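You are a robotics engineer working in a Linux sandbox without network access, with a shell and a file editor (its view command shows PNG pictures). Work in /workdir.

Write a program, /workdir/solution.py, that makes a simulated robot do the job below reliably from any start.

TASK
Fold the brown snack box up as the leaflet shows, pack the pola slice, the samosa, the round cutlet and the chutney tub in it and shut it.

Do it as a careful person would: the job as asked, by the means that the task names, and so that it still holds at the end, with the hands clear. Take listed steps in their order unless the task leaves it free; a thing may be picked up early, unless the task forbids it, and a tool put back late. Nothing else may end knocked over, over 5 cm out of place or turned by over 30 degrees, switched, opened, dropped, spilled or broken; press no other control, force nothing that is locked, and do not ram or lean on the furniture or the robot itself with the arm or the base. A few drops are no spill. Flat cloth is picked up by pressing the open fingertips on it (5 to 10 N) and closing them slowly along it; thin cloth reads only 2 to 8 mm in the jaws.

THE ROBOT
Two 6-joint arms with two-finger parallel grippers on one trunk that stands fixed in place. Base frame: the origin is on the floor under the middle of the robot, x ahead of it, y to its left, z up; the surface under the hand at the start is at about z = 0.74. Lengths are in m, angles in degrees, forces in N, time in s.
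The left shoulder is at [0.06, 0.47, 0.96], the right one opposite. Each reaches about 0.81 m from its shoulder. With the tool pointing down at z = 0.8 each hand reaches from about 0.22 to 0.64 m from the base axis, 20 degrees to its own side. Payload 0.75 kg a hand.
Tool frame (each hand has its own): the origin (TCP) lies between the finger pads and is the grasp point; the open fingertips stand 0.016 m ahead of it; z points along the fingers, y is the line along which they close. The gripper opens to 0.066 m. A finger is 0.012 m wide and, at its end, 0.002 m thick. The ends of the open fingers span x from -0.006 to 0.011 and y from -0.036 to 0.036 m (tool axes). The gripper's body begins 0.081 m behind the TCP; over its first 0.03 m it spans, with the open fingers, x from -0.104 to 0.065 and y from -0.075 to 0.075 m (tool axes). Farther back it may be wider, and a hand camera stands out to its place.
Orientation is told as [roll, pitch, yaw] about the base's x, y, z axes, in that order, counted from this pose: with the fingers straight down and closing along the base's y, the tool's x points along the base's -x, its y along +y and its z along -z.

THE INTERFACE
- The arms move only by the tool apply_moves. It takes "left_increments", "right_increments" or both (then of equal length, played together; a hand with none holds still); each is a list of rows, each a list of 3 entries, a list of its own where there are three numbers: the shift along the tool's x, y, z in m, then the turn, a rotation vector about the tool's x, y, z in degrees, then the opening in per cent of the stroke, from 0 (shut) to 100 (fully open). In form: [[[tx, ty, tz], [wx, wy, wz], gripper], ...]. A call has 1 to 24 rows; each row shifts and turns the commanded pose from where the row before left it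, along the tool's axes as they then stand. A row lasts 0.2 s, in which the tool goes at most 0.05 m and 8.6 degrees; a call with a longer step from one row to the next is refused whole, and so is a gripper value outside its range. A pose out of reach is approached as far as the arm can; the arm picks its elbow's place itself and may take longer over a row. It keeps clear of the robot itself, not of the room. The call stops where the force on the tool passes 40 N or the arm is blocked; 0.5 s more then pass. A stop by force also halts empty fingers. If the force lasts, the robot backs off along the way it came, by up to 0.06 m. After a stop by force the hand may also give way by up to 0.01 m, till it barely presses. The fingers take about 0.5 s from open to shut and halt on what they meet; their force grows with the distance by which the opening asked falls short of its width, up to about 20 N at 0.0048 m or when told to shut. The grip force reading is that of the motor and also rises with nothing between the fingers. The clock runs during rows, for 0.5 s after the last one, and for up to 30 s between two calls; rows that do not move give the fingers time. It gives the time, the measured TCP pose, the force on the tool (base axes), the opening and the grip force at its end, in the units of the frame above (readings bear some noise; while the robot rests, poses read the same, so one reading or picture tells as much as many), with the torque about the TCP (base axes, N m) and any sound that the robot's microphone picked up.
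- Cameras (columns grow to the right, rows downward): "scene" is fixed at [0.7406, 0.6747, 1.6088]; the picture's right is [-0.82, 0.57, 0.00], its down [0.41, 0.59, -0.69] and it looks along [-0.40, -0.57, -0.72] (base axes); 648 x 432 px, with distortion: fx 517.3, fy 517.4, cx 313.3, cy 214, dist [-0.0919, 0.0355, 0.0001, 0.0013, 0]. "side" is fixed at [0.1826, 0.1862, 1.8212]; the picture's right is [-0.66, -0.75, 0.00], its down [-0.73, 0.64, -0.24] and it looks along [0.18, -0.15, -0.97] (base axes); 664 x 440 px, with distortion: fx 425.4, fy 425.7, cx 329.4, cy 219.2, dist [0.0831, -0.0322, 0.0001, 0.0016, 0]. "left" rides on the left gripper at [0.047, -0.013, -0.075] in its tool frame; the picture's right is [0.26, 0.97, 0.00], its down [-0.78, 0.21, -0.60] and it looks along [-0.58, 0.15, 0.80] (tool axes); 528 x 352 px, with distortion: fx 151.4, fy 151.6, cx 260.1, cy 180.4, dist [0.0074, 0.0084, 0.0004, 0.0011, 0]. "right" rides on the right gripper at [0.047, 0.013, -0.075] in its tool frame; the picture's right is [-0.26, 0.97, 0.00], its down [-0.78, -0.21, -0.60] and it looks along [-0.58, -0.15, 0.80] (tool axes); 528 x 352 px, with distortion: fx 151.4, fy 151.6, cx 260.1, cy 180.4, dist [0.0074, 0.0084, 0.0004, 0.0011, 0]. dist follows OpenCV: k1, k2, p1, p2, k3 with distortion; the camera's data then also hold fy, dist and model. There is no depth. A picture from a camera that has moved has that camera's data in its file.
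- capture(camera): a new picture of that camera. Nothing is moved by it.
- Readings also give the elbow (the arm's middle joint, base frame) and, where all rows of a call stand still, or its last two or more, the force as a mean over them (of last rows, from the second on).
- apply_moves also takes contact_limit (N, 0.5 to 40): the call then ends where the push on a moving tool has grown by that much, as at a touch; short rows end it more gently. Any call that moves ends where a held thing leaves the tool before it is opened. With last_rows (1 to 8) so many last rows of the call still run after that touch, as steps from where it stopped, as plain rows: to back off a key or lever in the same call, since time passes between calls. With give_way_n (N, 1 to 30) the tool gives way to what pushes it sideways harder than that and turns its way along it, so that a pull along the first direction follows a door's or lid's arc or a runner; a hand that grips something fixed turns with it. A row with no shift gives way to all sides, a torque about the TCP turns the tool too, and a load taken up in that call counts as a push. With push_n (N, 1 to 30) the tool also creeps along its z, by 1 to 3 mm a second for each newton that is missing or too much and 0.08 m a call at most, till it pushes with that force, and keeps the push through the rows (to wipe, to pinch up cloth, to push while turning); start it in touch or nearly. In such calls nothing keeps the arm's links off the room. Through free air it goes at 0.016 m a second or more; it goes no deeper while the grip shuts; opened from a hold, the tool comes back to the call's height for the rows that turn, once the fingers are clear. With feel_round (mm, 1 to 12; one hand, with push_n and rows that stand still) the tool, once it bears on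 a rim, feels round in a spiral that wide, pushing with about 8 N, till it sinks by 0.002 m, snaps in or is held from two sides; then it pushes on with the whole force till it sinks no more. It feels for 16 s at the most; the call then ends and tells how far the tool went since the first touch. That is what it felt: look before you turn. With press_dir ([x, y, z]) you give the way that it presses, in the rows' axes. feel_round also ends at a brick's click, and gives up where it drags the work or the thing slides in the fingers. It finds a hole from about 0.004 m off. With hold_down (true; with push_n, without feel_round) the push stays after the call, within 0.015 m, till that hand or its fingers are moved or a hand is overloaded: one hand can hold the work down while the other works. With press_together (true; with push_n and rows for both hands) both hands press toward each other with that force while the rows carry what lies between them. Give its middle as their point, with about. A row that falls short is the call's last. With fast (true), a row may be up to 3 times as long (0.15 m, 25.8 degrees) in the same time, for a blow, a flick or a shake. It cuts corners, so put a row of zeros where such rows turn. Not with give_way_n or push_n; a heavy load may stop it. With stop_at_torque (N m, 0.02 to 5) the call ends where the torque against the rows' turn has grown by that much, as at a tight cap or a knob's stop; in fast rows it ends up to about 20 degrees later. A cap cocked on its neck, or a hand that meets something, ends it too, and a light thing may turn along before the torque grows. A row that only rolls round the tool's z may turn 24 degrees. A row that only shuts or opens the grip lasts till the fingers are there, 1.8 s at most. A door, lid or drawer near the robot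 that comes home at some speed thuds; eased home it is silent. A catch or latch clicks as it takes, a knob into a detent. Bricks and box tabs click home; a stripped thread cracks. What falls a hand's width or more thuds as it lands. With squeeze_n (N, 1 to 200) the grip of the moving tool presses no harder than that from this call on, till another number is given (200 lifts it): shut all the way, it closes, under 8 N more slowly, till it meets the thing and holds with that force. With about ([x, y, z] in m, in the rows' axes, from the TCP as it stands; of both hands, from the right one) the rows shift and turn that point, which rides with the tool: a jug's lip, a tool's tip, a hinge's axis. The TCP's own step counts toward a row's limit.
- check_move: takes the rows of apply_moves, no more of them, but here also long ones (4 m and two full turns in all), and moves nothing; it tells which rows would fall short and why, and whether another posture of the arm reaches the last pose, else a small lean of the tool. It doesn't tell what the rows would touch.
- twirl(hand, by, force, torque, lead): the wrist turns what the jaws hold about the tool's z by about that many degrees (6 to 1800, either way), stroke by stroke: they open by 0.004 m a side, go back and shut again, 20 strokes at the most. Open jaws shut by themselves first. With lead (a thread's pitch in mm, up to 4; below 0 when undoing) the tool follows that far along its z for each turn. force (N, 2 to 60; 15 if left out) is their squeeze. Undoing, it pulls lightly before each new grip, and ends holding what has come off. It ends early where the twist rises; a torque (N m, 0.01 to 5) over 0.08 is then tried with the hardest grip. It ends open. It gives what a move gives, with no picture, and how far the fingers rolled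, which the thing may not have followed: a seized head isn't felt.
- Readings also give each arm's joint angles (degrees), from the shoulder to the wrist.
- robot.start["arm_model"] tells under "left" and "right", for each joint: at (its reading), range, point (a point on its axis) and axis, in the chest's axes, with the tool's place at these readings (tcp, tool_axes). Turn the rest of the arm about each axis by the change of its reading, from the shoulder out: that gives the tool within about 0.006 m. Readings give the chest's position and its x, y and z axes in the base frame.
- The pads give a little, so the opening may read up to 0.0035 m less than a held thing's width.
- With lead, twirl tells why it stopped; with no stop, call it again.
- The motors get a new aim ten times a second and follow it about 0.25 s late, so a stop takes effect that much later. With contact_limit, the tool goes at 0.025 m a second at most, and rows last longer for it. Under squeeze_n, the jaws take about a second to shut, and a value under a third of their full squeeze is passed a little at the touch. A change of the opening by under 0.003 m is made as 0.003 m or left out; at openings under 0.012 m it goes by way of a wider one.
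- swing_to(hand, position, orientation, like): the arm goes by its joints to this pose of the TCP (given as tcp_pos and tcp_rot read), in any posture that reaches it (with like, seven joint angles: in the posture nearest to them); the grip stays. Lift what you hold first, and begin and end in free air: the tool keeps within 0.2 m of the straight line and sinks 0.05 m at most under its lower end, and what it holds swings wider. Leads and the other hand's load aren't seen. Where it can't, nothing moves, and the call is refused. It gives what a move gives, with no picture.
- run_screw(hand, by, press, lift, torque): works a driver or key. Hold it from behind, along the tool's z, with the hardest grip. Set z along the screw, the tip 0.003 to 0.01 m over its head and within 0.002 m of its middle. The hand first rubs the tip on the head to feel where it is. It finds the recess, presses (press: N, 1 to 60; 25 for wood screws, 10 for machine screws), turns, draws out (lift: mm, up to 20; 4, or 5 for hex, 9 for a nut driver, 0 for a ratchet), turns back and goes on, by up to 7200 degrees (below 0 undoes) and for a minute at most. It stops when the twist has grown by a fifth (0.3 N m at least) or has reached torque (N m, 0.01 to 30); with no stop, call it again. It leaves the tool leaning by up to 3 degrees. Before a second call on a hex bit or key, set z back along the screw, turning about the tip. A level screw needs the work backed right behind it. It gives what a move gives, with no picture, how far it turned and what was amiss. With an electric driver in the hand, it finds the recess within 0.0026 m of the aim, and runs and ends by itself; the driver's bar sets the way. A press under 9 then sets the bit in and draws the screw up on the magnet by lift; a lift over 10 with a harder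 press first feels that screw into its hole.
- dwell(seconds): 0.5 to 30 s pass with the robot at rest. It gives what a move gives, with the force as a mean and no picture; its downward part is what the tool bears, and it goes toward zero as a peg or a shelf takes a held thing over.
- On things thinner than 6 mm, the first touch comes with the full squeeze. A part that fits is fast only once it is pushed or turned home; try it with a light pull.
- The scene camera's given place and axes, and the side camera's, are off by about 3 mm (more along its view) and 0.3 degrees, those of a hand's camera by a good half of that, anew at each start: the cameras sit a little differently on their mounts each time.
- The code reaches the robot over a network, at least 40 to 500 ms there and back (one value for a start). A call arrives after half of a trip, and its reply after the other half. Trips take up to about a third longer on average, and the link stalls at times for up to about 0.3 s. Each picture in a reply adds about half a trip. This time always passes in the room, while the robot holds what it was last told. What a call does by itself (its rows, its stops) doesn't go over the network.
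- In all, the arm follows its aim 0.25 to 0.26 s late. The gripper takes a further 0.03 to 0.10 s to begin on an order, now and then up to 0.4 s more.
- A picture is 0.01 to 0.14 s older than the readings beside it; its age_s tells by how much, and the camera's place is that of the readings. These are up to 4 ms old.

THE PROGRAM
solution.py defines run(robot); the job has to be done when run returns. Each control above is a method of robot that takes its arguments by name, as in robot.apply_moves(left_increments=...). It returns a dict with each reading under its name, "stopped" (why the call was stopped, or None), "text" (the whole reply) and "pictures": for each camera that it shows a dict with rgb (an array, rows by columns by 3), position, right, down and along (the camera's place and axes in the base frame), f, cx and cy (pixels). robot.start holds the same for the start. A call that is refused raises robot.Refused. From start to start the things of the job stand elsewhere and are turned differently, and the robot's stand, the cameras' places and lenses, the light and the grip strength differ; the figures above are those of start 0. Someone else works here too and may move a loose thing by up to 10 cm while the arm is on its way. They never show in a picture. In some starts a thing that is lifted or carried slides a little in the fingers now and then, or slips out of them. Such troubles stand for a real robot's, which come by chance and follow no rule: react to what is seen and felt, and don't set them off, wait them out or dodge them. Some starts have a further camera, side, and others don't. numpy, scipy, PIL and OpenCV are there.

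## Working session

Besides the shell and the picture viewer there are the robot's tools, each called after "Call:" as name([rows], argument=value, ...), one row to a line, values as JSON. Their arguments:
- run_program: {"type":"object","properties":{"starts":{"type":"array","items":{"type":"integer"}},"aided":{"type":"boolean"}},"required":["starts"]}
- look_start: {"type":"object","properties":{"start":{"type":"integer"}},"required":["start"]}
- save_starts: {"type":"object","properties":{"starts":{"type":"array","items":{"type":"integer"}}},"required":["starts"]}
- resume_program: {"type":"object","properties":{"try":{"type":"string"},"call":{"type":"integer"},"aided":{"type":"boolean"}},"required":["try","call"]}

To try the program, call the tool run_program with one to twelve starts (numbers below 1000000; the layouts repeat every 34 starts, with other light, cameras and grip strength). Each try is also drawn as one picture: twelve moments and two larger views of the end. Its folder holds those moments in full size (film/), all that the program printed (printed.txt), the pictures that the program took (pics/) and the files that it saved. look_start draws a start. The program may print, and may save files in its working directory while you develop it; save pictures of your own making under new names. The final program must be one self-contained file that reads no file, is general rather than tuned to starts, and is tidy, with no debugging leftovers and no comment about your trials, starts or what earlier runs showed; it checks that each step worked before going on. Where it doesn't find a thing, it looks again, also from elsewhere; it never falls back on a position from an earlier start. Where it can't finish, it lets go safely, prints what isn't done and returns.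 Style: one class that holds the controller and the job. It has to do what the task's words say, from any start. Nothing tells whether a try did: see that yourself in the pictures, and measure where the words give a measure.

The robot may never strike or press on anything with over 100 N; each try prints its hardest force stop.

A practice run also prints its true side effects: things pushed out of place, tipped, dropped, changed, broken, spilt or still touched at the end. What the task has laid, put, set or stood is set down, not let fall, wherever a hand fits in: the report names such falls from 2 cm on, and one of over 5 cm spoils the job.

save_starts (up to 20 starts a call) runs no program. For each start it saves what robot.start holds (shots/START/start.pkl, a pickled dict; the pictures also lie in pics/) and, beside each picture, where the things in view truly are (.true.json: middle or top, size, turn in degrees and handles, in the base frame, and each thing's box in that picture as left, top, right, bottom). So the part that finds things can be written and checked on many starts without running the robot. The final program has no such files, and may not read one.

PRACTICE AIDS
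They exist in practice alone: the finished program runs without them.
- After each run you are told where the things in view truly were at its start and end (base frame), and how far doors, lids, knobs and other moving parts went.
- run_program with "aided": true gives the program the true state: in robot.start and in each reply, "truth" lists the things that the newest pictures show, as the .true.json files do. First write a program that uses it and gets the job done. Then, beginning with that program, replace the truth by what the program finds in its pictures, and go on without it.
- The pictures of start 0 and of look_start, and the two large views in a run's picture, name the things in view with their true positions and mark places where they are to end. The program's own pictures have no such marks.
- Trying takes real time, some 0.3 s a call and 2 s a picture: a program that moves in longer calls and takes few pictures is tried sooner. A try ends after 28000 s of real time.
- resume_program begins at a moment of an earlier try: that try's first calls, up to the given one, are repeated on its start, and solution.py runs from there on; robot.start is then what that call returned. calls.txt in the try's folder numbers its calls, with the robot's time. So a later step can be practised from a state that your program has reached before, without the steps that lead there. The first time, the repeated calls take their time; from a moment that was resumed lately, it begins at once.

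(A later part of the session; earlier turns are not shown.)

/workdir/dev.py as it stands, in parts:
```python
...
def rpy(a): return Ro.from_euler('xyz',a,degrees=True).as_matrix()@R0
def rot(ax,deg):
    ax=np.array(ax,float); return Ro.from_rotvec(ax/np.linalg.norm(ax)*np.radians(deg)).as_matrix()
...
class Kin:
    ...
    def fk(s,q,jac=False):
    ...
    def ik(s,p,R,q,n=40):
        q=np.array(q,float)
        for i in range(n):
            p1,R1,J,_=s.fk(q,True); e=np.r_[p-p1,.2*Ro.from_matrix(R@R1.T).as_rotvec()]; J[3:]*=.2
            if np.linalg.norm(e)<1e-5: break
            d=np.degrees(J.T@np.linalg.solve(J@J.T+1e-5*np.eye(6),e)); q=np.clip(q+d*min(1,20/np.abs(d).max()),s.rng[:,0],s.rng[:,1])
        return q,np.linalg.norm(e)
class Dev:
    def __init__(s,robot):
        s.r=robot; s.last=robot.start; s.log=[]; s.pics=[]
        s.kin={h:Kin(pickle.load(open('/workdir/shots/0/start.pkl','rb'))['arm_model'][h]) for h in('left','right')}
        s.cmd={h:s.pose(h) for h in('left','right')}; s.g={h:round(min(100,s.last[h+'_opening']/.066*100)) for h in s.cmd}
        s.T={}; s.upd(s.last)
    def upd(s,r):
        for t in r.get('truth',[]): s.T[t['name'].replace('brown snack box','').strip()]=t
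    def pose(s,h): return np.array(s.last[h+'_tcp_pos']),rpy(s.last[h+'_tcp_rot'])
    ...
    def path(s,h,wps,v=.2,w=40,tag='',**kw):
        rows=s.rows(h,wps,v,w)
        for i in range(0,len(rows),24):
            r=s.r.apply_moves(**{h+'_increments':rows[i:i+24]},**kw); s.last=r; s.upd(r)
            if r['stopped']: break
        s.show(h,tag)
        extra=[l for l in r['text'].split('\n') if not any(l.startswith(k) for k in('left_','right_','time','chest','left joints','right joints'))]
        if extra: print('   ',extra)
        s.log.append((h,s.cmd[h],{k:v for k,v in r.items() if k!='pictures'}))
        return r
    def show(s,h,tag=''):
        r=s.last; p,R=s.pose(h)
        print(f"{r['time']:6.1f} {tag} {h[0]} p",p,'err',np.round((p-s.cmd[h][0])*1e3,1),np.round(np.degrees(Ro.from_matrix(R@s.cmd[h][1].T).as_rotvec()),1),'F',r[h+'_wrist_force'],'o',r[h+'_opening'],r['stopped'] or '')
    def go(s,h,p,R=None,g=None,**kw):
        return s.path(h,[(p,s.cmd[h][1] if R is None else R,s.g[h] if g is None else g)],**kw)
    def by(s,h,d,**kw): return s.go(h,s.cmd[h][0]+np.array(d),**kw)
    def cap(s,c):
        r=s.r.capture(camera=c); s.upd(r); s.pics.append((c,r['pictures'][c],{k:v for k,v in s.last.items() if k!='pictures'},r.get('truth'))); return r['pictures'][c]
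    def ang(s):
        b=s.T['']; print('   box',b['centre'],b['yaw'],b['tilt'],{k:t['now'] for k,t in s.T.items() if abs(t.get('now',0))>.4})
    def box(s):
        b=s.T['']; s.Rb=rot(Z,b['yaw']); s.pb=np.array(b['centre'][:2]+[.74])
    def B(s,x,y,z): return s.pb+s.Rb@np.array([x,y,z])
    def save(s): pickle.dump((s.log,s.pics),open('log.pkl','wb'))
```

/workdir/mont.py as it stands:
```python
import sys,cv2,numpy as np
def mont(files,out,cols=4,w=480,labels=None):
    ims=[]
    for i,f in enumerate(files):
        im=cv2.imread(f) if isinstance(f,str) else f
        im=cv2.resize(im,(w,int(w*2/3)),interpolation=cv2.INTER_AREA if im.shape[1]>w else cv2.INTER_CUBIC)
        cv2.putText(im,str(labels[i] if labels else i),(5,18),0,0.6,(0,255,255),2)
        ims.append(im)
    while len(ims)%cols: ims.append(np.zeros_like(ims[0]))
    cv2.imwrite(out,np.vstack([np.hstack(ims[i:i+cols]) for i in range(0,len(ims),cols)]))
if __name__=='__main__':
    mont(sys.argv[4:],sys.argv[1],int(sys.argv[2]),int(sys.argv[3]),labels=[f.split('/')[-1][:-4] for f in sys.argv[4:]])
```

```bash
cd /workdir; head -32 runs/004_start3/printed.txt; cat > lp.sh <<'E'
#!/bin/bash
# montage of the pictures of the newest run (skipping the start ones): lp.sh cols width [pattern]
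r=$(ls -d runs/* | tail -1); python3 mont.py v/a.png ${1:-3} ${2:-600} $(ls $r/pics/*.png | grep -v /000_ | grep -E "${3:-.}")
E
chmod +x lp.sh; ./lp.sh 3 640
```

```text
   2.0  l p [0.3498 0.3454 0.9986] err [-0.2 -4.6 -1.4] [-0.5  0.2  0.2] F [3.0, -1.7, 0.6] o 0.0 
   5.0  r p [0.3521 0.0745 0.8386] err [ 1.1 -8.5 -1.4] [-1.   0.2 -0.3] F [-2.6, -5.2, 0.4] o 0.0 
   6.2  r p [0.3526 0.0774 0.7796] err [ 1.6 -5.6 -0.4] [-0.7  0.  -0.1] F [-2.6, -4.3, 2.4] o 0.0 
   7.3 press r p [0.3528 0.0779 0.7768] err [ 1.8 -5.1 -0.2] [-0.6 -0.  -0.2] F [-3.1, -4.1, 1.8] o 0.0 
   8.2 press r p [0.3526 0.0772 0.7729] err [ 1.6 -5.8 -1.1] [-0.7  0.1 -0.1] F [-2.7, -4.7, 2.1] o 0.0 
   9.1 press r p [0.3529 0.0781 0.7701] err [ 1.9 -4.9 -0.9] [-0.7  0.1  0. ] F [-3.6, -5.2, 1.8] o 0.0 
  10.0 press r p [0.3533 0.0788 0.7668] err [ 2.3 -4.2 -1.2] [-0.7  0.1 -0.1] F [-4.2, -4.9, 2.3] o 0.0 
  10.9 press r p [0.3533 0.0787 0.7647] err [ 2.3 -4.3 -0.3] [-0.7  0.  -0.1] F [-3.5, -4.0, 1.1] o 0.0 
  11.8 press r p [0.3537 0.0797 0.761 ] err [ 2.7 -3.3 -1. ] [-0.7  0.  -0.1] F [-3.8, -4.8, 2.1] o 0.0 
  12.7 press r p [0.3534 0.0795 0.758 ] err [ 2.4 -3.5 -1. ] [-0.7  0.  -0.1] F [-3.4, -4.1, 2.4] o 0.0 
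  13.6 press r p [0.3544 0.0812 0.7575] err [ 3.4 -1.8  1.5] [-0.4 -0.1 -0.1] F [-2.7, -6.3, 4.8] o 0.0 
  14.4 press r p [0.3552 0.0827 0.7577] err [ 4.2 -0.3  4.7] [-0.1 -0.3 -0.1] F [-2.3, -5.9, 5.9] o 0.0 
  15.3 press r p [0.3557 0.0833 0.7575] err [4.7 0.3 7.5] [ 0.1 -0.4 -0.1] F [-3.8, -7.0, 7.2] o 0.0 
  16.2 press r p [0.3566 0.0854 0.7573] err [ 5.6  2.4 10.3] [ 0.5 -0.6 -0.1] F [-4.6, -5.9, 8.2] o 0.0 
  17.1 press r p [0.3571 0.0866 0.7571] err [ 6.1  3.6 13.1] [ 0.9 -0.8 -0.1] F [-4.2, -5.9, 9.7] o 0.0 
  18.0 press r p [0.3577 0.0877 0.7571] err [ 6.7  4.7 16.1] [ 1.1 -0.9 -0.1] F [-4.1, -8.5, 11.9] o 0.0 
  18.9 press r p [0.359  0.0898 0.757 ] err [ 8.   6.8 19. ] [ 1.6 -1.2 -0. ] F [-5.0, -9.4, 14.6] o 0.0 
  22.0  l p [0.5221 0.1845 0.8412] err [1.1 1.5 1.2] [-0.3  0.3  0.5] F [-4.6, 3.3, 0.5] o 0.0 
  23.1  l p [0.5234 0.1822 0.7813] err [ 2.4 -0.8  6.3] [-0.7 -0.1  0.3] F [0.3, 0.0, 0.9] o 0.0 
  24.2 down l p [0.5235 0.1817 0.7773] err [ 2.5 -1.3  5.3] [-0.8 -0.2  0.3] F [-0.3, 0.4, 0.8] o 0.0 
  25.1 down l p [0.5226 0.1826 0.7722] err [ 1.6 -0.4  3.2] [-0.6  0.2  0.3] F [-1.9, 1.3, 1.6] o 0.0 
  26.0 down l p [0.5226 0.1825 0.7703] err [ 1.6 -0.5  4.3] [-0.6  0.2  0.3] F [-2.2, 1.9, 1.6] o 0.0 
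  26.9 down l p [0.5227 0.1823 0.7669] err [ 1.7 -0.7  3.9] [-0.6  0.1  0.3] F [-1.1, 0.5, 1.2] o 0.0 
  27.8 down l p [0.5222 0.1821 0.7638] err [ 1.2 -0.9  3.8] [-0.6  0.2  0.3] F [-3.0, 0.8, 1.5] o 0.0 
  28.7 down l p [0.5224 0.1818 0.7618] err [ 1.4 -1.2  4.8] [-0.6  0.1  0.2] F [-1.2, 0.4, 1.9] o 0.0 
  29.6 down l p [0.5225 0.1817 0.7578] err [ 1.5 -1.3  3.8] [-0.6  0.1  0.2] F [-1.7, 0.8, 1.7] o 0.0 
  30.5 down l p [0.5223 0.1818 0.7568] err [ 1.3 -1.2  5.8] [-0.6  0.2  0.2] F [-4.3, 2.0, 4.7] o 0.0 
  31.9 in l p [0.5222 0.1819 0.7567] err [ 4.2 -1.1  5.7] [-0.7 -0.1  0.2] F [3.3, -0.8, 7.1] o 0.0 
   box [0.356, 0.124, 0.741] 0.0 0 {}
  32.9 in l p [0.5221 0.1821 0.7567] err [ 7.1 -0.9  5.7] [-1.  -0.6  0.2] F [5.0, -1.7, 6.5] o 0.0 
   box [0.356, 0.124, 0.741] 0.0 0 {}
  33.8 in l p [0.522  0.1823 0.7567] err [10.  -0.7  5.7] [-1.1 -0.9  0.3] F [7.5, -3.6, 3.9] o 0.0 
```

View /workdir/v/a.png

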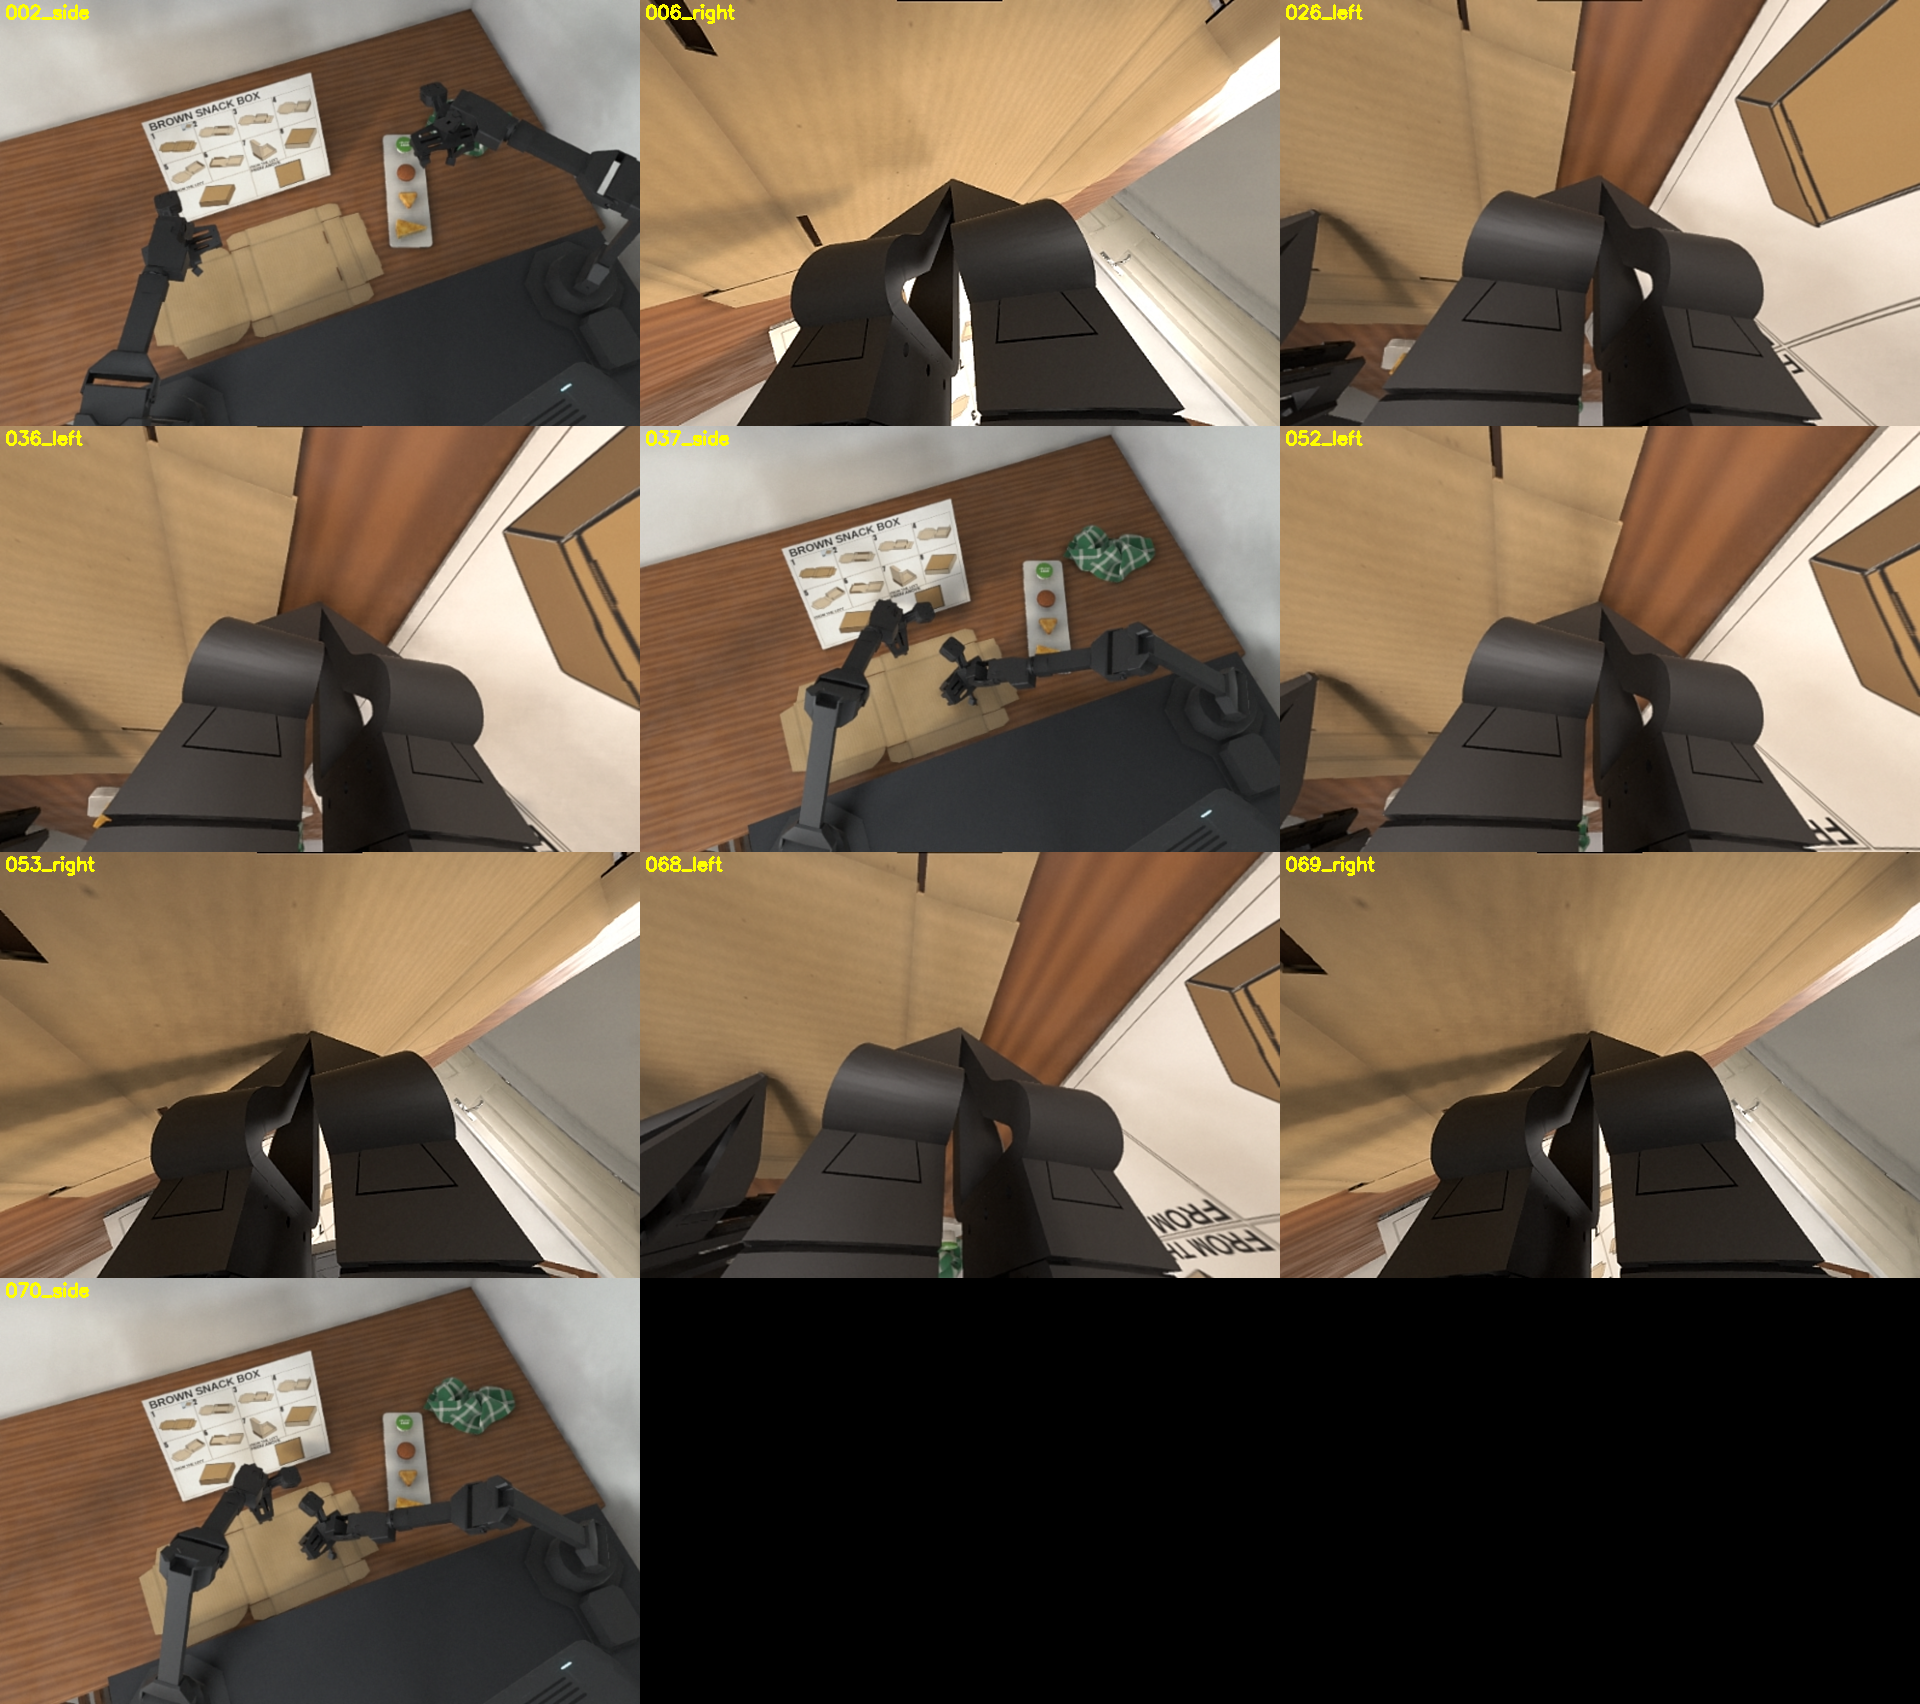

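```bash
cd /workdir; cat > solution.py <<'E'
import sys; sys.path.insert(0,'/workdir')
from dev import *
def run(robot):
    d=Dev(robot); d.box()
    # finger shape, seen from the other hand
    d.go('left',[0.36,0.06,0.97],rpy([0,0,0]),g=100)
    d.go('right',[0.36,-0.09,1.05],rot(X,90)@rpy([0,0,90]),g=100)
    d.go('right',[0.36,-0.07,1.05]); d.cap('right')
    d.go('left',[0.36,0.06,0.97],rpy([0,0,-90]),g=100); d.cap('right')
    d.go('left',[0.36,0.06,0.97],rpy([0,0,-90]),g=0); d.cap('right')
    d.go('right',[0.36,-0.2,1.05]);d.cap('side');d.cap('scene')
    d.go('left',d.B(0,.36,.2),rpy([0,0,0]),g=100)
    d.cap('left'); d.cap('side')
    for tilt in (30,45):
        R=rot(X,-tilt)@rpy([0,0,0]); tip=R@np.array([0,.033,.016])
        d.box()
        d.go('left',d.B(0,.405,.06)-tip,R)
        d.go('left',d.B(0,.405,.01)-tip,R)
        for i in range(3): d.by('left',[0,0,-.005],tag='down')
        d.cap('left')
        for i in range(9): d.by('left',[0,-.006,0],tag='in'); d.ang()
        d.cap('left')
        d.by('left',[0,0,.03],tag='up'); d.ang()
        d.by('left',[0,0.06,0],tag='out'); d.ang()
        d.by('left',[0,0,.06],tag='up'); d.ang()
    d.save()
E
```

```text
(no output)
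```

Call:
run_program(starts=[3], aided=true)

```text
start 3: the program ran to its end; ended at 50 s after 52 calls; force stops 1, the hardest at 44 N; side effects: none; picture: runs/005_start3/film.png
truly, at the start (base frame, m): brown snack box middle [0.351, 0.113, 0.741], turned 0.0 degrees; pola slice middle [0.344, -0.199, 0.761], turned 71.0 degrees; brown snack box inside top [0.351, 0.115, 0.743], turned 0.0 degrees; samosa middle [0.422, -0.225, 0.759], turned 71.0 degrees; round cutlet middle [0.502, -0.253, 0.759], turned -109.0 degrees; chutney tub middle [0.58, -0.28, 0.761], turned 71.0 degrees; brown snack box front wall middle [0.35, -0.012, 0.741], turned to -0.0 degrees (shut 90.0, open 0.0); brown snack box wall top middle [0.35, -0.04, 0.741], turned to -0.0 degrees (shut 90.0, open 0.0); brown snack box left side middle [0.23, 0.114, 0.741], turned to 0.0 degrees (shut 90.0, open 0.0); brown snack box right side middle [0.471, 0.113, 0.741], turned to 0.0 degrees (shut 90.0, open 0.0); brown snack box inner wall middle [0.35, -0.067, 0.741], turned to 0.0 degrees (shut 90.0, open 0.0); brown snack box left front ear middle [0.23, -0.013, 0.741], turned to -0.0 degrees (shut 90.0, open 0.0); brown snack box right front ear middle [0.471, -0.015, 0.741], turned to -0.0 degrees (shut 90.0, open 0.0); brown snack box back wall middle [0.351, 0.239, 0.741], turned to -0.0 degrees (shut 90.0, open 0.0); small white board middle [0.462, -0.239, 0.745], turned 71.0 degrees; brown snack box left back ear middle [0.231, 0.239, 0.741], turned to 0.0 degrees (shut 90.0, open 0.0)
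truly, at the end (base frame, m): brown snack box middle [0.351, 0.109, 0.742], turned 0.0 degrees; pola slice middle [0.344, -0.199, 0.761], turned 71.0 degrees; brown snack box inside top [0.351, 0.11, 0.743], turned 0.0 degrees; samosa middle [0.422, -0.225, 0.759], turned 71.0 degrees; round cutlet middle [0.502, -0.253, 0.759], turned -109.0 degrees; chutney tub middle [0.58, -0.28, 0.761], turned 71.0 degrees; brown snack box lid flap middle [0.352, 0.471, 0.742], turned to -0.0 degrees (shut 90.0, open 0.0); brown snack box lid middle [0.352, 0.355, 0.742], turned to 0.0 degrees (shut 90.0, open 0.0); brown snack box left lid wing middle [0.241, 0.359, 0.742], turned to -0.0 degrees (shut 90.0, open 0.0); brown snack box right lid wing middle [0.463, 0.358, 0.742], turned to -0.0 degrees (shut 90.0, open 0.0); brown snack box back wall middle [0.351, 0.234, 0.741], turned to -0.0 degrees (shut 90.0, open 0.0); small white board middle [0.462, -0.239, 0.745], turned 71.0 degrees; brown snack box inner wall middle [0.35, -0.071, 0.742], turned to -0.0 degrees (shut 90.0, open 0.0); brown snack box left back ear middle [0.231, 0.234, 0.742], turned to 0.0 degrees (shut 90.0, open 0.0); brown snack box wall top middle [0.35, -0.045, 0.742], turned to -0.0 degrees (shut 90.0, open 0.0); brown snack box right back ear middle [0.472, 0.233, 0.742], turned to 0.0 degrees (shut 90.0, open 0.0)
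truly, parts that move: brown snack box front wall turns from 90 (shut) to 0 (open) degrees: -0 at the start, -0 to -0 on the way, -0 at the end; brown snack box wall top turns from 90 (shut) to 0 (open) degrees: -0 at the start, -0 to -0 on the way, -0 at the end; brown snack box left side turns from 90 (shut) to 0 (open) degrees: 0 at the start, 0 to 0 on the way, 0 at the end; brown snack box right side turns from 90 (shut) to 0 (open) degrees: 0 at the start, 0 to 0 on the way, 0 at the end; brown snack box inner wall turns from 90 (shut) to 0 (open) degrees: 0 at the start, 0 to 0 on the way, -0 at the end; brown snack box left front ear turns from 90 (shut) to 0 (open) degrees: -0 at the start, -0 to -0 on the way, -0 at the end; brown snack box right front ear turns from 90 (shut) to 0 (open) degrees: -0 at the start, -0 to -0 on the way, -0 at the end; brown snack box back wall turns from 90 (shut) to 0 (open) degrees: -0 at the start, -0 to -0 on the way, -0 at the end
 ] [-0.4 -1.2  2.4] F [-2.1, -1.3, 1.9] o 0.066 
    ['stops so far: 1, the hardest at 44 N']
  38.6 down l p [0.3523 0.5204 0.7822] err [ 1.3 18.4 12.6] [-0.5 -1.2  2.5] F [-4.0, 0.2, 9.8] o 0.0654 
    ['stops so far: 1, the hardest at 44 N']
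  39.8 in l p [0.3524 0.5206 0.782 ] err [ 1.4 24.6 12.4] [-0.4 -1.2  2.8] F [-5.3, 6.2, 13.8] o 0.065 
    ['stops so far: 1, the hardest at 44 N']
   box [0.351, 0.109, 0.742] 0.0 0 {}
  40.7 in l p [0.3525 0.5204 0.782 ] err [ 1.5 30.4 12.4] [-0.1 -1.4  3.5] F [-5.6, 9.2, 12.8] o 0.0655 
    ['stops so far: 1, the hardest at 44 N']
   box [0.351, 0.109, 0.742] 0.0 0 {}
  41.6 in l p [0.3526 0.5203 0.7821] err [ 1.6 36.3 12.5] [ 0.2 -1.5  3.9] F [-7.6, 11.7, 14.3] o 0.0658 
    ['stops so far: 1, the hardest at 44 N']
   box [0.351, 0.109, 0.742] 0.0 0 {}
  42.5 in l p [0.3571 0.5128 0.7825] err [ 6.1 34.8 12.9] [ 0.5 -2.1  4.2] F [-3.9, 10.7, 12.1] o 0.066 
    ['stops so far: 1, the hardest at 44 N']
   box [0.351, 0.109, 0.742] 0.0 0 {}
  43.4 in l p [0.3573 0.5126 0.7823] err [ 6.3 40.6 12.7] [ 0.7 -2.2  4.6] F [-2.8, 13.7, 13.5] o 0.066 
    ['stops so far: 1, the hardest at 44 N']
   box [0.351, 0.109, 0.742] 0.0 0 {}
  44.3 in l p [0.3589 0.5049 0.7822] err [ 7.9 38.9 12.6] [ 0.6 -2.3  4.4] F [-2.1, 12.7, 13.8] o 0.0659 
    ['stops so far: 1, the hardest at 44 N']
   box [0.351, 0.109, 0.742] 0.0 0 {}
  45.1 in l p [0.3606 0.499  0.7823] err [ 9.6 39.  12.7] [ 0.7 -2.5  4.6] F [-2.3, 13.1, 12.2] o 0.066 
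    ['stops so far: 1, the hardest at 44 N']
   box [0.351, 0.109, 0.742] 0.0 0 {}
  46.1 in l p [0.3615 0.4916 0.7825] err [10.5 37.6 12.9] [ 0.6 -2.6  4.6] F [-1.8, 13.1, 12.7] o 0.066 
    ['stops so far: 1, the hardest at 44 N']
   box [0.351, 0.109, 0.742] 0.0 0 {}
  46.9 in l p [0.3622 0.4852 0.7826] err [11.2 37.2 13. ] [ 0.6 -2.6  4.5] F [-2.3, 12.9, 13.5] o 0.066 
    ['stops so far: 1, the hardest at 44 N']
   box [0.351, 0.109, 0.742] 0.0 0 {}
  48.1 up l p [0.3553 0.4677 0.8069] err [ 4.3 19.7  7.3] [-0.5 -1.3  2.4] F [2.4, 0.4, -1.3] o 0.066 
    ['stops so far: 1, the hardest at 44 N']
   box [0.351, 0.109, 0.742] 0.0 0 {}
  49.2 out l p [0.3504 0.5249 0.8104] err [-0.6 16.9 10.8] [-0.5 -1.2  2.6] F [-2.1, -2.0, 1.1] o 0.066 
    ['stops so far: 1, the hardest at 44 N']
   box [0.351, 0.109, 0.742] 0.0 0 {}
  50.3 up l p [0.3474 0.525  0.864 ] err [-3.6 17.   4.4] [-1.1 -0.7  2. ] F [-0.3, -1.0, -1.7] o 0.066 
    ['stops so far: 1, the hardest at 44 N']
   box [0.351, 0.109, 0.742] 0.0 0 {}
```

```bash
cd /workdir; cat runs/005_start3/printed.txt | head -45; ./lp.sh 3 640
```

```text
   0.8  l p [0.3566 0.0614 0.971 ] err [-3.4  1.4  1. ] [ 0.2  0.1 -0.2] F [-3.9, 4.3, -1.5] o 0.066 
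   4.7  r p [ 0.355  -0.09    1.0487] err [-5.   0.  -1.3] [-0.6  0.5  0.3] F [-3.2, -1.1, -0.2] o 0.066 
   5.6  r p [ 0.358  -0.0732  1.05  ] err [-2.  -3.2  0. ] [-0.4  0.4 -0.1] F [-2.9, -2.7, 0.4] o 0.066 
   9.0  l p [0.358  0.0603 0.9714] err [-2.   0.3  1.4] [0.1 0.  0.3] F [-3.8, 4.9, -1.6] o 0.066 
  10.6  l p [0.3585 0.0604 0.9714] err [-1.5  0.4  1.4] [ 0.1 -0.1  0.1] F [-3.3, 4.2, -2.2] o 0.0 
  12.3  r p [ 0.362  -0.1979  1.0507] err [2.  2.1 0.7] [ 0.1 -0.  -0.1] F [3.4, 0.9, -2.7] o 0.066 
  16.0  l p [0.3535 0.4702 0.9393] err [ 2.5 -2.8 -0.7] [-1.1  0.2 -0.5] F [3.1, 0.5, 0.5] o 0.066 
  18.1  l p [0.3518 0.4917 0.8332] err [ 0.8 -5.7  2.8] [-0.6 -0.3 -0.2] F [-0.8, -0.5, 1.0] o 0.066 
  19.2  l p [0.354  0.4914 0.7827] err [ 3.  -6.   2.3] [-1.  -0.5 -0.3] F [0.7, -1.6, 1.4] o 0.066 
  20.1 down l p [0.3539 0.4911 0.7774] err [ 2.9 -6.3  2. ] [-1.1 -0.5 -0.3] F [0.4, 0.3, 2.1] o 0.066 
  20.9 down l p [0.3542 0.4918 0.775 ] err [ 3.2 -5.6  4.6] [-1.2 -0.6  0.1] F [-4.4, 1.4, 15.0] o 0.0652 
  21.8 down l p [0.3545 0.4927 0.7748] err [ 3.5 -4.7  9.4] [-1.4 -0.7  0.4] F [-8.0, 1.7, 29.0] o 0.0642 
  23.0 in l p [0.3546 0.4928 0.7749] err [3.6 1.4 9.5] [-1.4 -0.8  0.7] F [-8.0, 6.9, 31.0] o 0.0646 
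   box [0.351, 0.113, 0.741] 0.0 0 {}
  23.9 in l p [0.3547 0.4927 0.7748] err [3.7 7.3 9.4] [-1.1 -1.   1.3] F [-10.5, 9.2, 32.1] o 0.0647 
   box [0.351, 0.113, 0.741] 0.0 0 {}
  24.8 in l p [0.3549 0.4925 0.7747] err [ 3.9 13.1  9.3] [-0.7 -1.2  1.9] F [-11.9, 13.8, 33.3] o 0.0652 
   box [0.351, 0.113, 0.741] 0.0 0 {}
  25.9 in l p [0.3546 0.4915 0.775 ] err [ 3.6 18.1  9.6] [-0.7 -1.3  2.5] F [0.5, -1.5, 1.8] o 0.0658 stopped in row 1 (left hand): the force on the tool passed its limit at 44 N (the readings are from after the stop); the commanded pose is now the measured one
    ['stops so far: 1, the hardest at 44 N', 'stopped in row 1 (left hand): the force on the tool passed its limit at 44 N (the readings are from after the stop); the commanded pose is now the measured one']
   box [0.351, 0.113, 0.741] 0.0 0 {}
  26.8 in l p [0.3547 0.4916 0.775 ] err [ 3.7 24.2  9.6] [-0.6 -1.4  2.7] F [-1.7, 5.2, 6.7] o 0.0658 
    ['stops so far: 1, the hardest at 44 N']
   box [0.351, 0.113, 0.741] 0.0 0 {}
  27.6 in l p [0.355  0.4916 0.7749] err [ 4.  30.2  9.5] [-0.3 -1.5  3.3] F [-3.3, 6.8, 8.7] o 0.066 
    ['stops so far: 1, the hardest at 44 N']
   box [0.351, 0.113, 0.741] 0.0 0 {}
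  28.6 in l p [0.3576 0.478  0.7754] err [ 6.6 22.6 10. ] [-0.5 -1.7  2.5] F [1.0, -0.1, 0.7] o 0.066 
    ['stops so far: 1, the hardest at 44 N']
   box [0.351, 0.113, 0.741] 0.0 0 {}
  29.4 in l p [0.3573 0.4766 0.7751] err [ 6.3 27.2  9.7] [-0.4 -1.6  2.9] F [-0.3, 4.4, 5.4] o 0.066 
    ['stops so far: 1, the hardest at 44 N']
   box [0.351, 0.113, 0.741] 0.0 0 {}
  30.3 in l p [0.3585 0.4719 0.7752] err [ 7.5 28.5  9.8] [-0.1 -1.8  3.3] F [0.2, 0.9, 0.1] o 0.066 
    ['stops so far: 1, the hardest at 44 N']
   box [0.351, 0.113, 0.741] 0.0 0 {}
  31.5 up l p [0.3567 0.4648 0.8024] err [ 5.7 21.4  7. ] [-0.6 -1.3  2.5] F [3.2, 0.4, -2.2] o 0.066 
    ['stops so far: 1, the hardest at 44 N']
   box [0.351, 0.109, 0.742] 0.0 0 {}
  32.6 out l p [0.3518 0.5206 0.8049] err [ 0.8 17.2  9.5] [-0.7 -1.3  2.7] F [-2.0, -1.5, 0.4] o 0.066 
    ['stops so far: 1, the hardest at 44 N']
   box [0.351, 0.109, 0.742] 0.0 0 {}
  33.7 up l p [0.3485 0.5188 0.8602] err [-2.5 15.4  4.8] [-1.2 -0.6  2.1] F [-0.5, -0.9, -2.6] o 0.066 
    ['stops so far: 1, the hardest at 44 N']
   box [0.351, 0.109, 0.742] 0.0 0 {}
```

View /workdir/v/a.png

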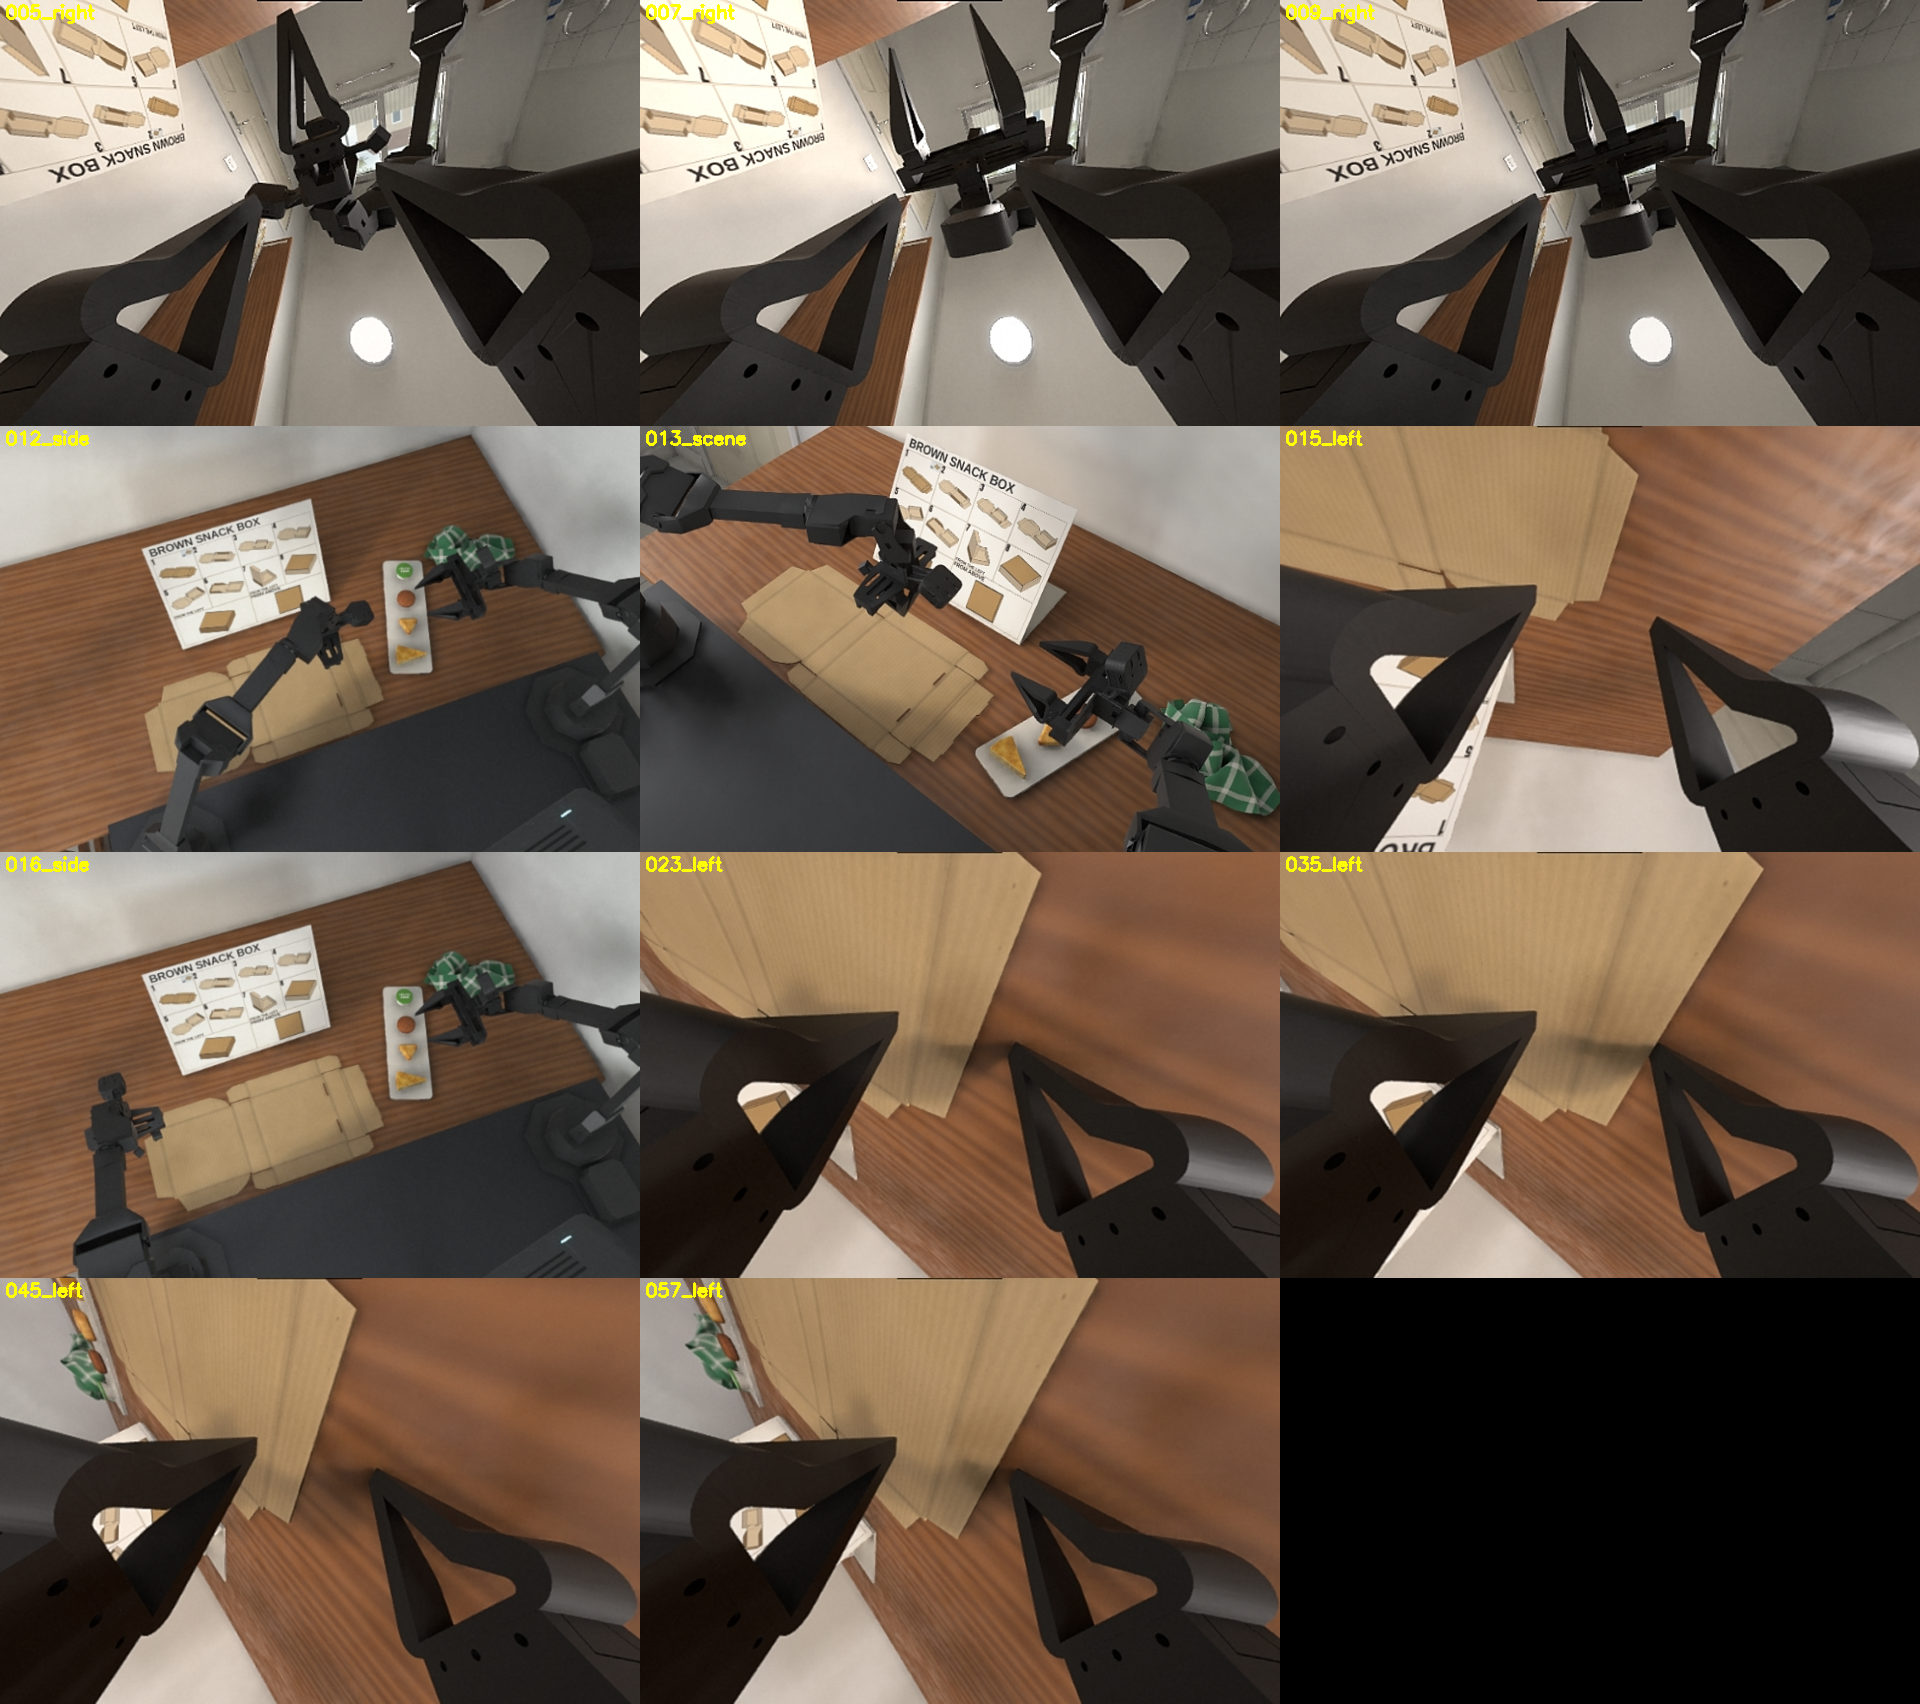

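```bash
cd /workdir; cat > t2.py <<'E'
from dev import *
import pickle
K={h:Kin(pickle.load(open('shots/0/start.pkl','rb'))['arm_model'][h]) for h in('left','right')}
rows=[]
for run in ('004_start3','005_start3'):
    log,pics=pickle.load(open(f'runs/{run}/log.pkl','rb'))
    for h,cmd,r in log:
        if r['stopped']: break
        q=np.array(r[h+'_joint angles'])[[0,1,3,4,5,6]]
        p,R,J,P=K[h].fk(q,True)
        qm,_=K[h].ik(np.array(r[h+'_tcp_pos']),rpy(r[h+'_tcp_rot']),q)
        qc,e=K[h].ik(*cmd,q)
        tau=J.T@np.r_[r[h+'_wrist_force'],r[h+'_ft_torque']]
        rows.append(np.r_[h=='left',qm-qc,tau,q,(p-r[h+'_tcp_pos'])*1e3])
A=np.array(rows)
np.set_printoptions(precision=2)
print(A[::4])
for j in range(6):
  for h in(0,1):
    m=A[:,0]==h
    c=np.polyfit(np.radians(A[m,1+j]),A[m,7+j],1); print(j,h,c,np.std(np.polyval(c,np.radians(A[m,1+j]))-A[m,7+j]).round(3))
for h in K: print(K[h].pt,K[h].fk(np.zeros(6),True)[3],K[h].fk(np.zeros(6))[0],K[h].fk(np.zeros(6))[1])
E
python3 t2.py
```

```text
[[   1.      0.43    0.35   -0.11    0.56   -0.25    0.52    0.05   -0.03   -1.06    0.14   -0.65    0.07   23.3    -6.2   109.      0.     78.4    23.2    -0.28   -0.05   -0.11]
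 [   0.     -0.36   -0.43    0.84   -0.19    0.28   -0.18    0.08   -0.21    1.18    0.04    0.74    0.03   61.6    48.7    77.      2.2    20.     29.8     0.52    0.14    0.42]
 [   0.     -0.32   -0.01   -0.03   -0.48    0.65    0.1     0.68   -0.03    1.41    0.07    0.85    0.     61.6    50.5    76.1     2.4    19.1    29.6     0.22   -0.63    0.13]
 [   0.     -0.32   -0.6    -0.4    -0.54    0.72    0.17    0.02   -2.82    0.25    0.05    0.55    0.04   61.7    51.5    75.3     2.5    18.     29.4    -0.59    0.17   -0.14]
 [   0.     -0.34   -1.22   -1.01   -0.19    0.29   -0.23    0.     -7.01   -1.57    0.06    0.04    0.03   61.7    52.4    74.3     2.7    16.5    29.3    -0.56   -0.19   -0.22]
 [   1.     -0.28   -0.1    -0.48    0.68    0.43   -0.27   -0.1    -0.4     0.36   -0.03    0.5     0.05   31.7    51.7    63.4     0.6    64.8   -58.3    -0.41   -0.31   -0.04]
 [   1.     -0.18   -0.29   -0.43    0.63    0.49   -0.26    0.23   -0.73   -0.05   -0.01    0.3    -0.07   31.7    52.8    63.4     0.6    63.5   -58.3     0.5     0.07   -0.08]
 [   1.     -0.51   -0.03   -1.17    0.6     0.16   -0.59   -0.64   -4.58   -3.48   -0.24   -1.04   -0.01   31.7    52.7    64.8     0.6    61.6   -58.3    -0.22    0.44   -0.55]
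 [   1.     -0.93    0.23   -1.7     0.49   -0.1    -0.66   -0.9    -3.58   -3.96   -0.4    -1.79   -0.07   32.     50.9    68.3     0.4    59.2   -57.7     0.3     0.23    0.23]
 [   1.     -1.14    0.11   -1.47    0.35   -0.39   -0.71   -0.98   -4.16   -4.7    -0.46   -2.14   -0.09   32.5    49.     72.2     0.3    57.1   -57.1     0.29    0.2     0.18]
 [   1.     -1.59    0.65   -1.25   -0.13   -0.65   -0.61   -2.67   -2.07   -3.79   -0.96   -2.24   -0.1    32.6    47.7    74.9    -0.2    56.2   -56.5    -0.12   -0.03   -0.2 ]
 [   1.     -1.94    1.24   -0.95   -0.2    -0.54   -0.64   -3.35   -0.27   -2.88   -1.15   -2.17   -0.01   32.5    46.4    76.3    -0.2    57.1   -56.3    -0.18   -0.27   -0.28]
 [   1.     -0.09    1.48   -0.96    0.63    0.08   -0.53    0.05    0.12   -1.3    -0.01   -1.06   -0.03   34.6    44.7    77.3     0.6    58.6   -55.9     0.06   -0.27    0.42]
 [   0.      0.34   -0.62    0.71   -0.43   -0.43    0.59    0.88   -0.16    0.75   -0.45    0.39    0.02   31.4    11.1   118.7   110.6    66.1  -133.5     0.14    0.34   -0.22]
 [   0.      0.31    0.27   -0.47    0.32   -0.27    0.11   -0.71    1.26   -0.01    0.11   -0.91   -0.03   13.5     5.6   126.8    99.4    80.   -133.4     0.32    0.02    0.12]
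 [   1.      0.64    0.04   -0.13    1.45    0.61   -0.88   -0.11   -0.6    -0.36    0.17    0.15    0.05  -23.     23.5   127.8    39.2    49.    -54.9    -0.01    0.17   -0.23]
 [   1.     -1.88   -1.16   -0.46    0.51    1.82   -0.59   -2.95   -7.7    -0.59   -1.03    1.94    0.29  -23.5    23.7   128.4    40.8    47.8   -55.7     0.03    0.05   -0.17]]
0 0 [-10.71   0.21] 0.47
0 1 [76.95 -0.09] 0.478
1 0 [248.33   0.63] 1.497
1 1 [101.75  -2.18] 2.085
2 0 [62.63  0.44] 0.551
2 1 [172.19   0.69] 0.744
3 0 [3.98 0.03] 0.15
3 1 [33.11 -0.6 ] 0.343
4 0 [31.3   0.29] 0.384
4 1 [113.37  -0.92] 0.737
5 0 [-0.08  0.02] 0.019
5 1 [4.64 0.05] 0.112
[[0.06 0.47 0.91]
 [0.06 0.47 0.96]
 [0.16 0.34 1.22]
 [0.28 0.18 1.2 ]
 [0.34 0.1  1.19]
 [0.34 0.11 1.08]] [[0.06 0.47 0.91]
 [0.06 0.47 0.96]
 [0.12 0.47 1.26]
 [0.12 0.47 1.46]
 [0.12 0.47 1.56]
 [0.12 0.47 1.66]] [0.12 0.47 1.76] [[ 1.  0. -0.]
 [-0.  1.  0.]
 [ 0. -0.  1.]]
[[ 0.06 -0.47  0.91]
 [ 0.06 -0.47  0.96]
 [ 0.13 -0.38  1.24]
 [ 0.26 -0.23  1.24]
 [ 0.32 -0.15  1.23]
 [ 0.32 -0.15  1.13]] [[ 0.06 -0.47  0.91]
 [ 0.06 -0.47  0.96]
 [ 0.12 -0.47  1.26]
 [ 0.12 -0.47  1.46]
 [ 0.12 -0.47  1.56]
 [ 0.12 -0.47  1.66]] [ 0.12 -0.47  1.76] [[ 1. -0. -0.]
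 [ 0.  1. -0.]
 [ 0.  0.  1.]]
```

```bash
cd /workdir; python3 - <<'E'
s=open('dev.py').read()
s=s.replace("s.r=robot;","sys.stdout=open('out.txt','w',buffering=1); s.r=robot;")
s=s.replace("'right joints'))]","'right joints','stops so far','stopped'))]")
s=s.replace("        s.log.append((h,","        if 'commanded pose is now' in r['text']: s.cmd[h]=s.pose(h)\n        s.log.append((h,")
s=s.replace("""    def ang(s):
        b=s.T['']; print('   box',b['centre'],b['yaw'],b['tilt'],{k:t['now'] for k,t in s.T.items() if abs(t.get('now',0))>.4})
""","""    def ang(s):
        b=s.T['']; return f"box {b['centre']} {b['yaw']} {b['tilt']} "+' '.join(f"{''.join(w[0] for w in k.split())}={t['now']}" for k,t in s.T.items() if abs(t.get('now',0))>.4)
""")
s=s.replace("r['stopped'] or '')","s.ang(),r['stopped'] or '')")
s=s.replace("s.last=r; s.upd(r)\n            if","s.last=r; s.upd(r)\n            if")
open('dev.py','w').write(s)
E
cat > solution.py <<'E'
import sys; sys.path.insert(0,'/workdir')
from dev import *
def run(robot):
    d=Dev(robot); d.box()
    d.go('left',d.B(0,.36,.2),rpy([0,0,0]),g=100)
    d.cap('side')
    for tilt in (30,50):
        R=rot(X,-tilt)@rpy([0,0,0]); tip=R@np.array([0,.033,.016])
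        d.box()
        d.go('left',d.B(0,.395,.06)-tip,R)
        d.go('left',d.B(0,.395,.015)-tip,R)
        d.by('left',[0,0,-.03],tag='down',contact_limit=3,v=.02)
        for i in range(5): d.by('left',[0,-.01,0],tag='in',push_n=1,press_dir=(R.T@-Z).tolist(),v=.02)
        d.cap('left')
        d.by('left',[0,0,.03],tag='up')
        d.by('left',[0,0.06,0],tag='out')
        d.by('left',[0,0,.06],tag='up')
    d.save()
E
```

```text
(no output)
```

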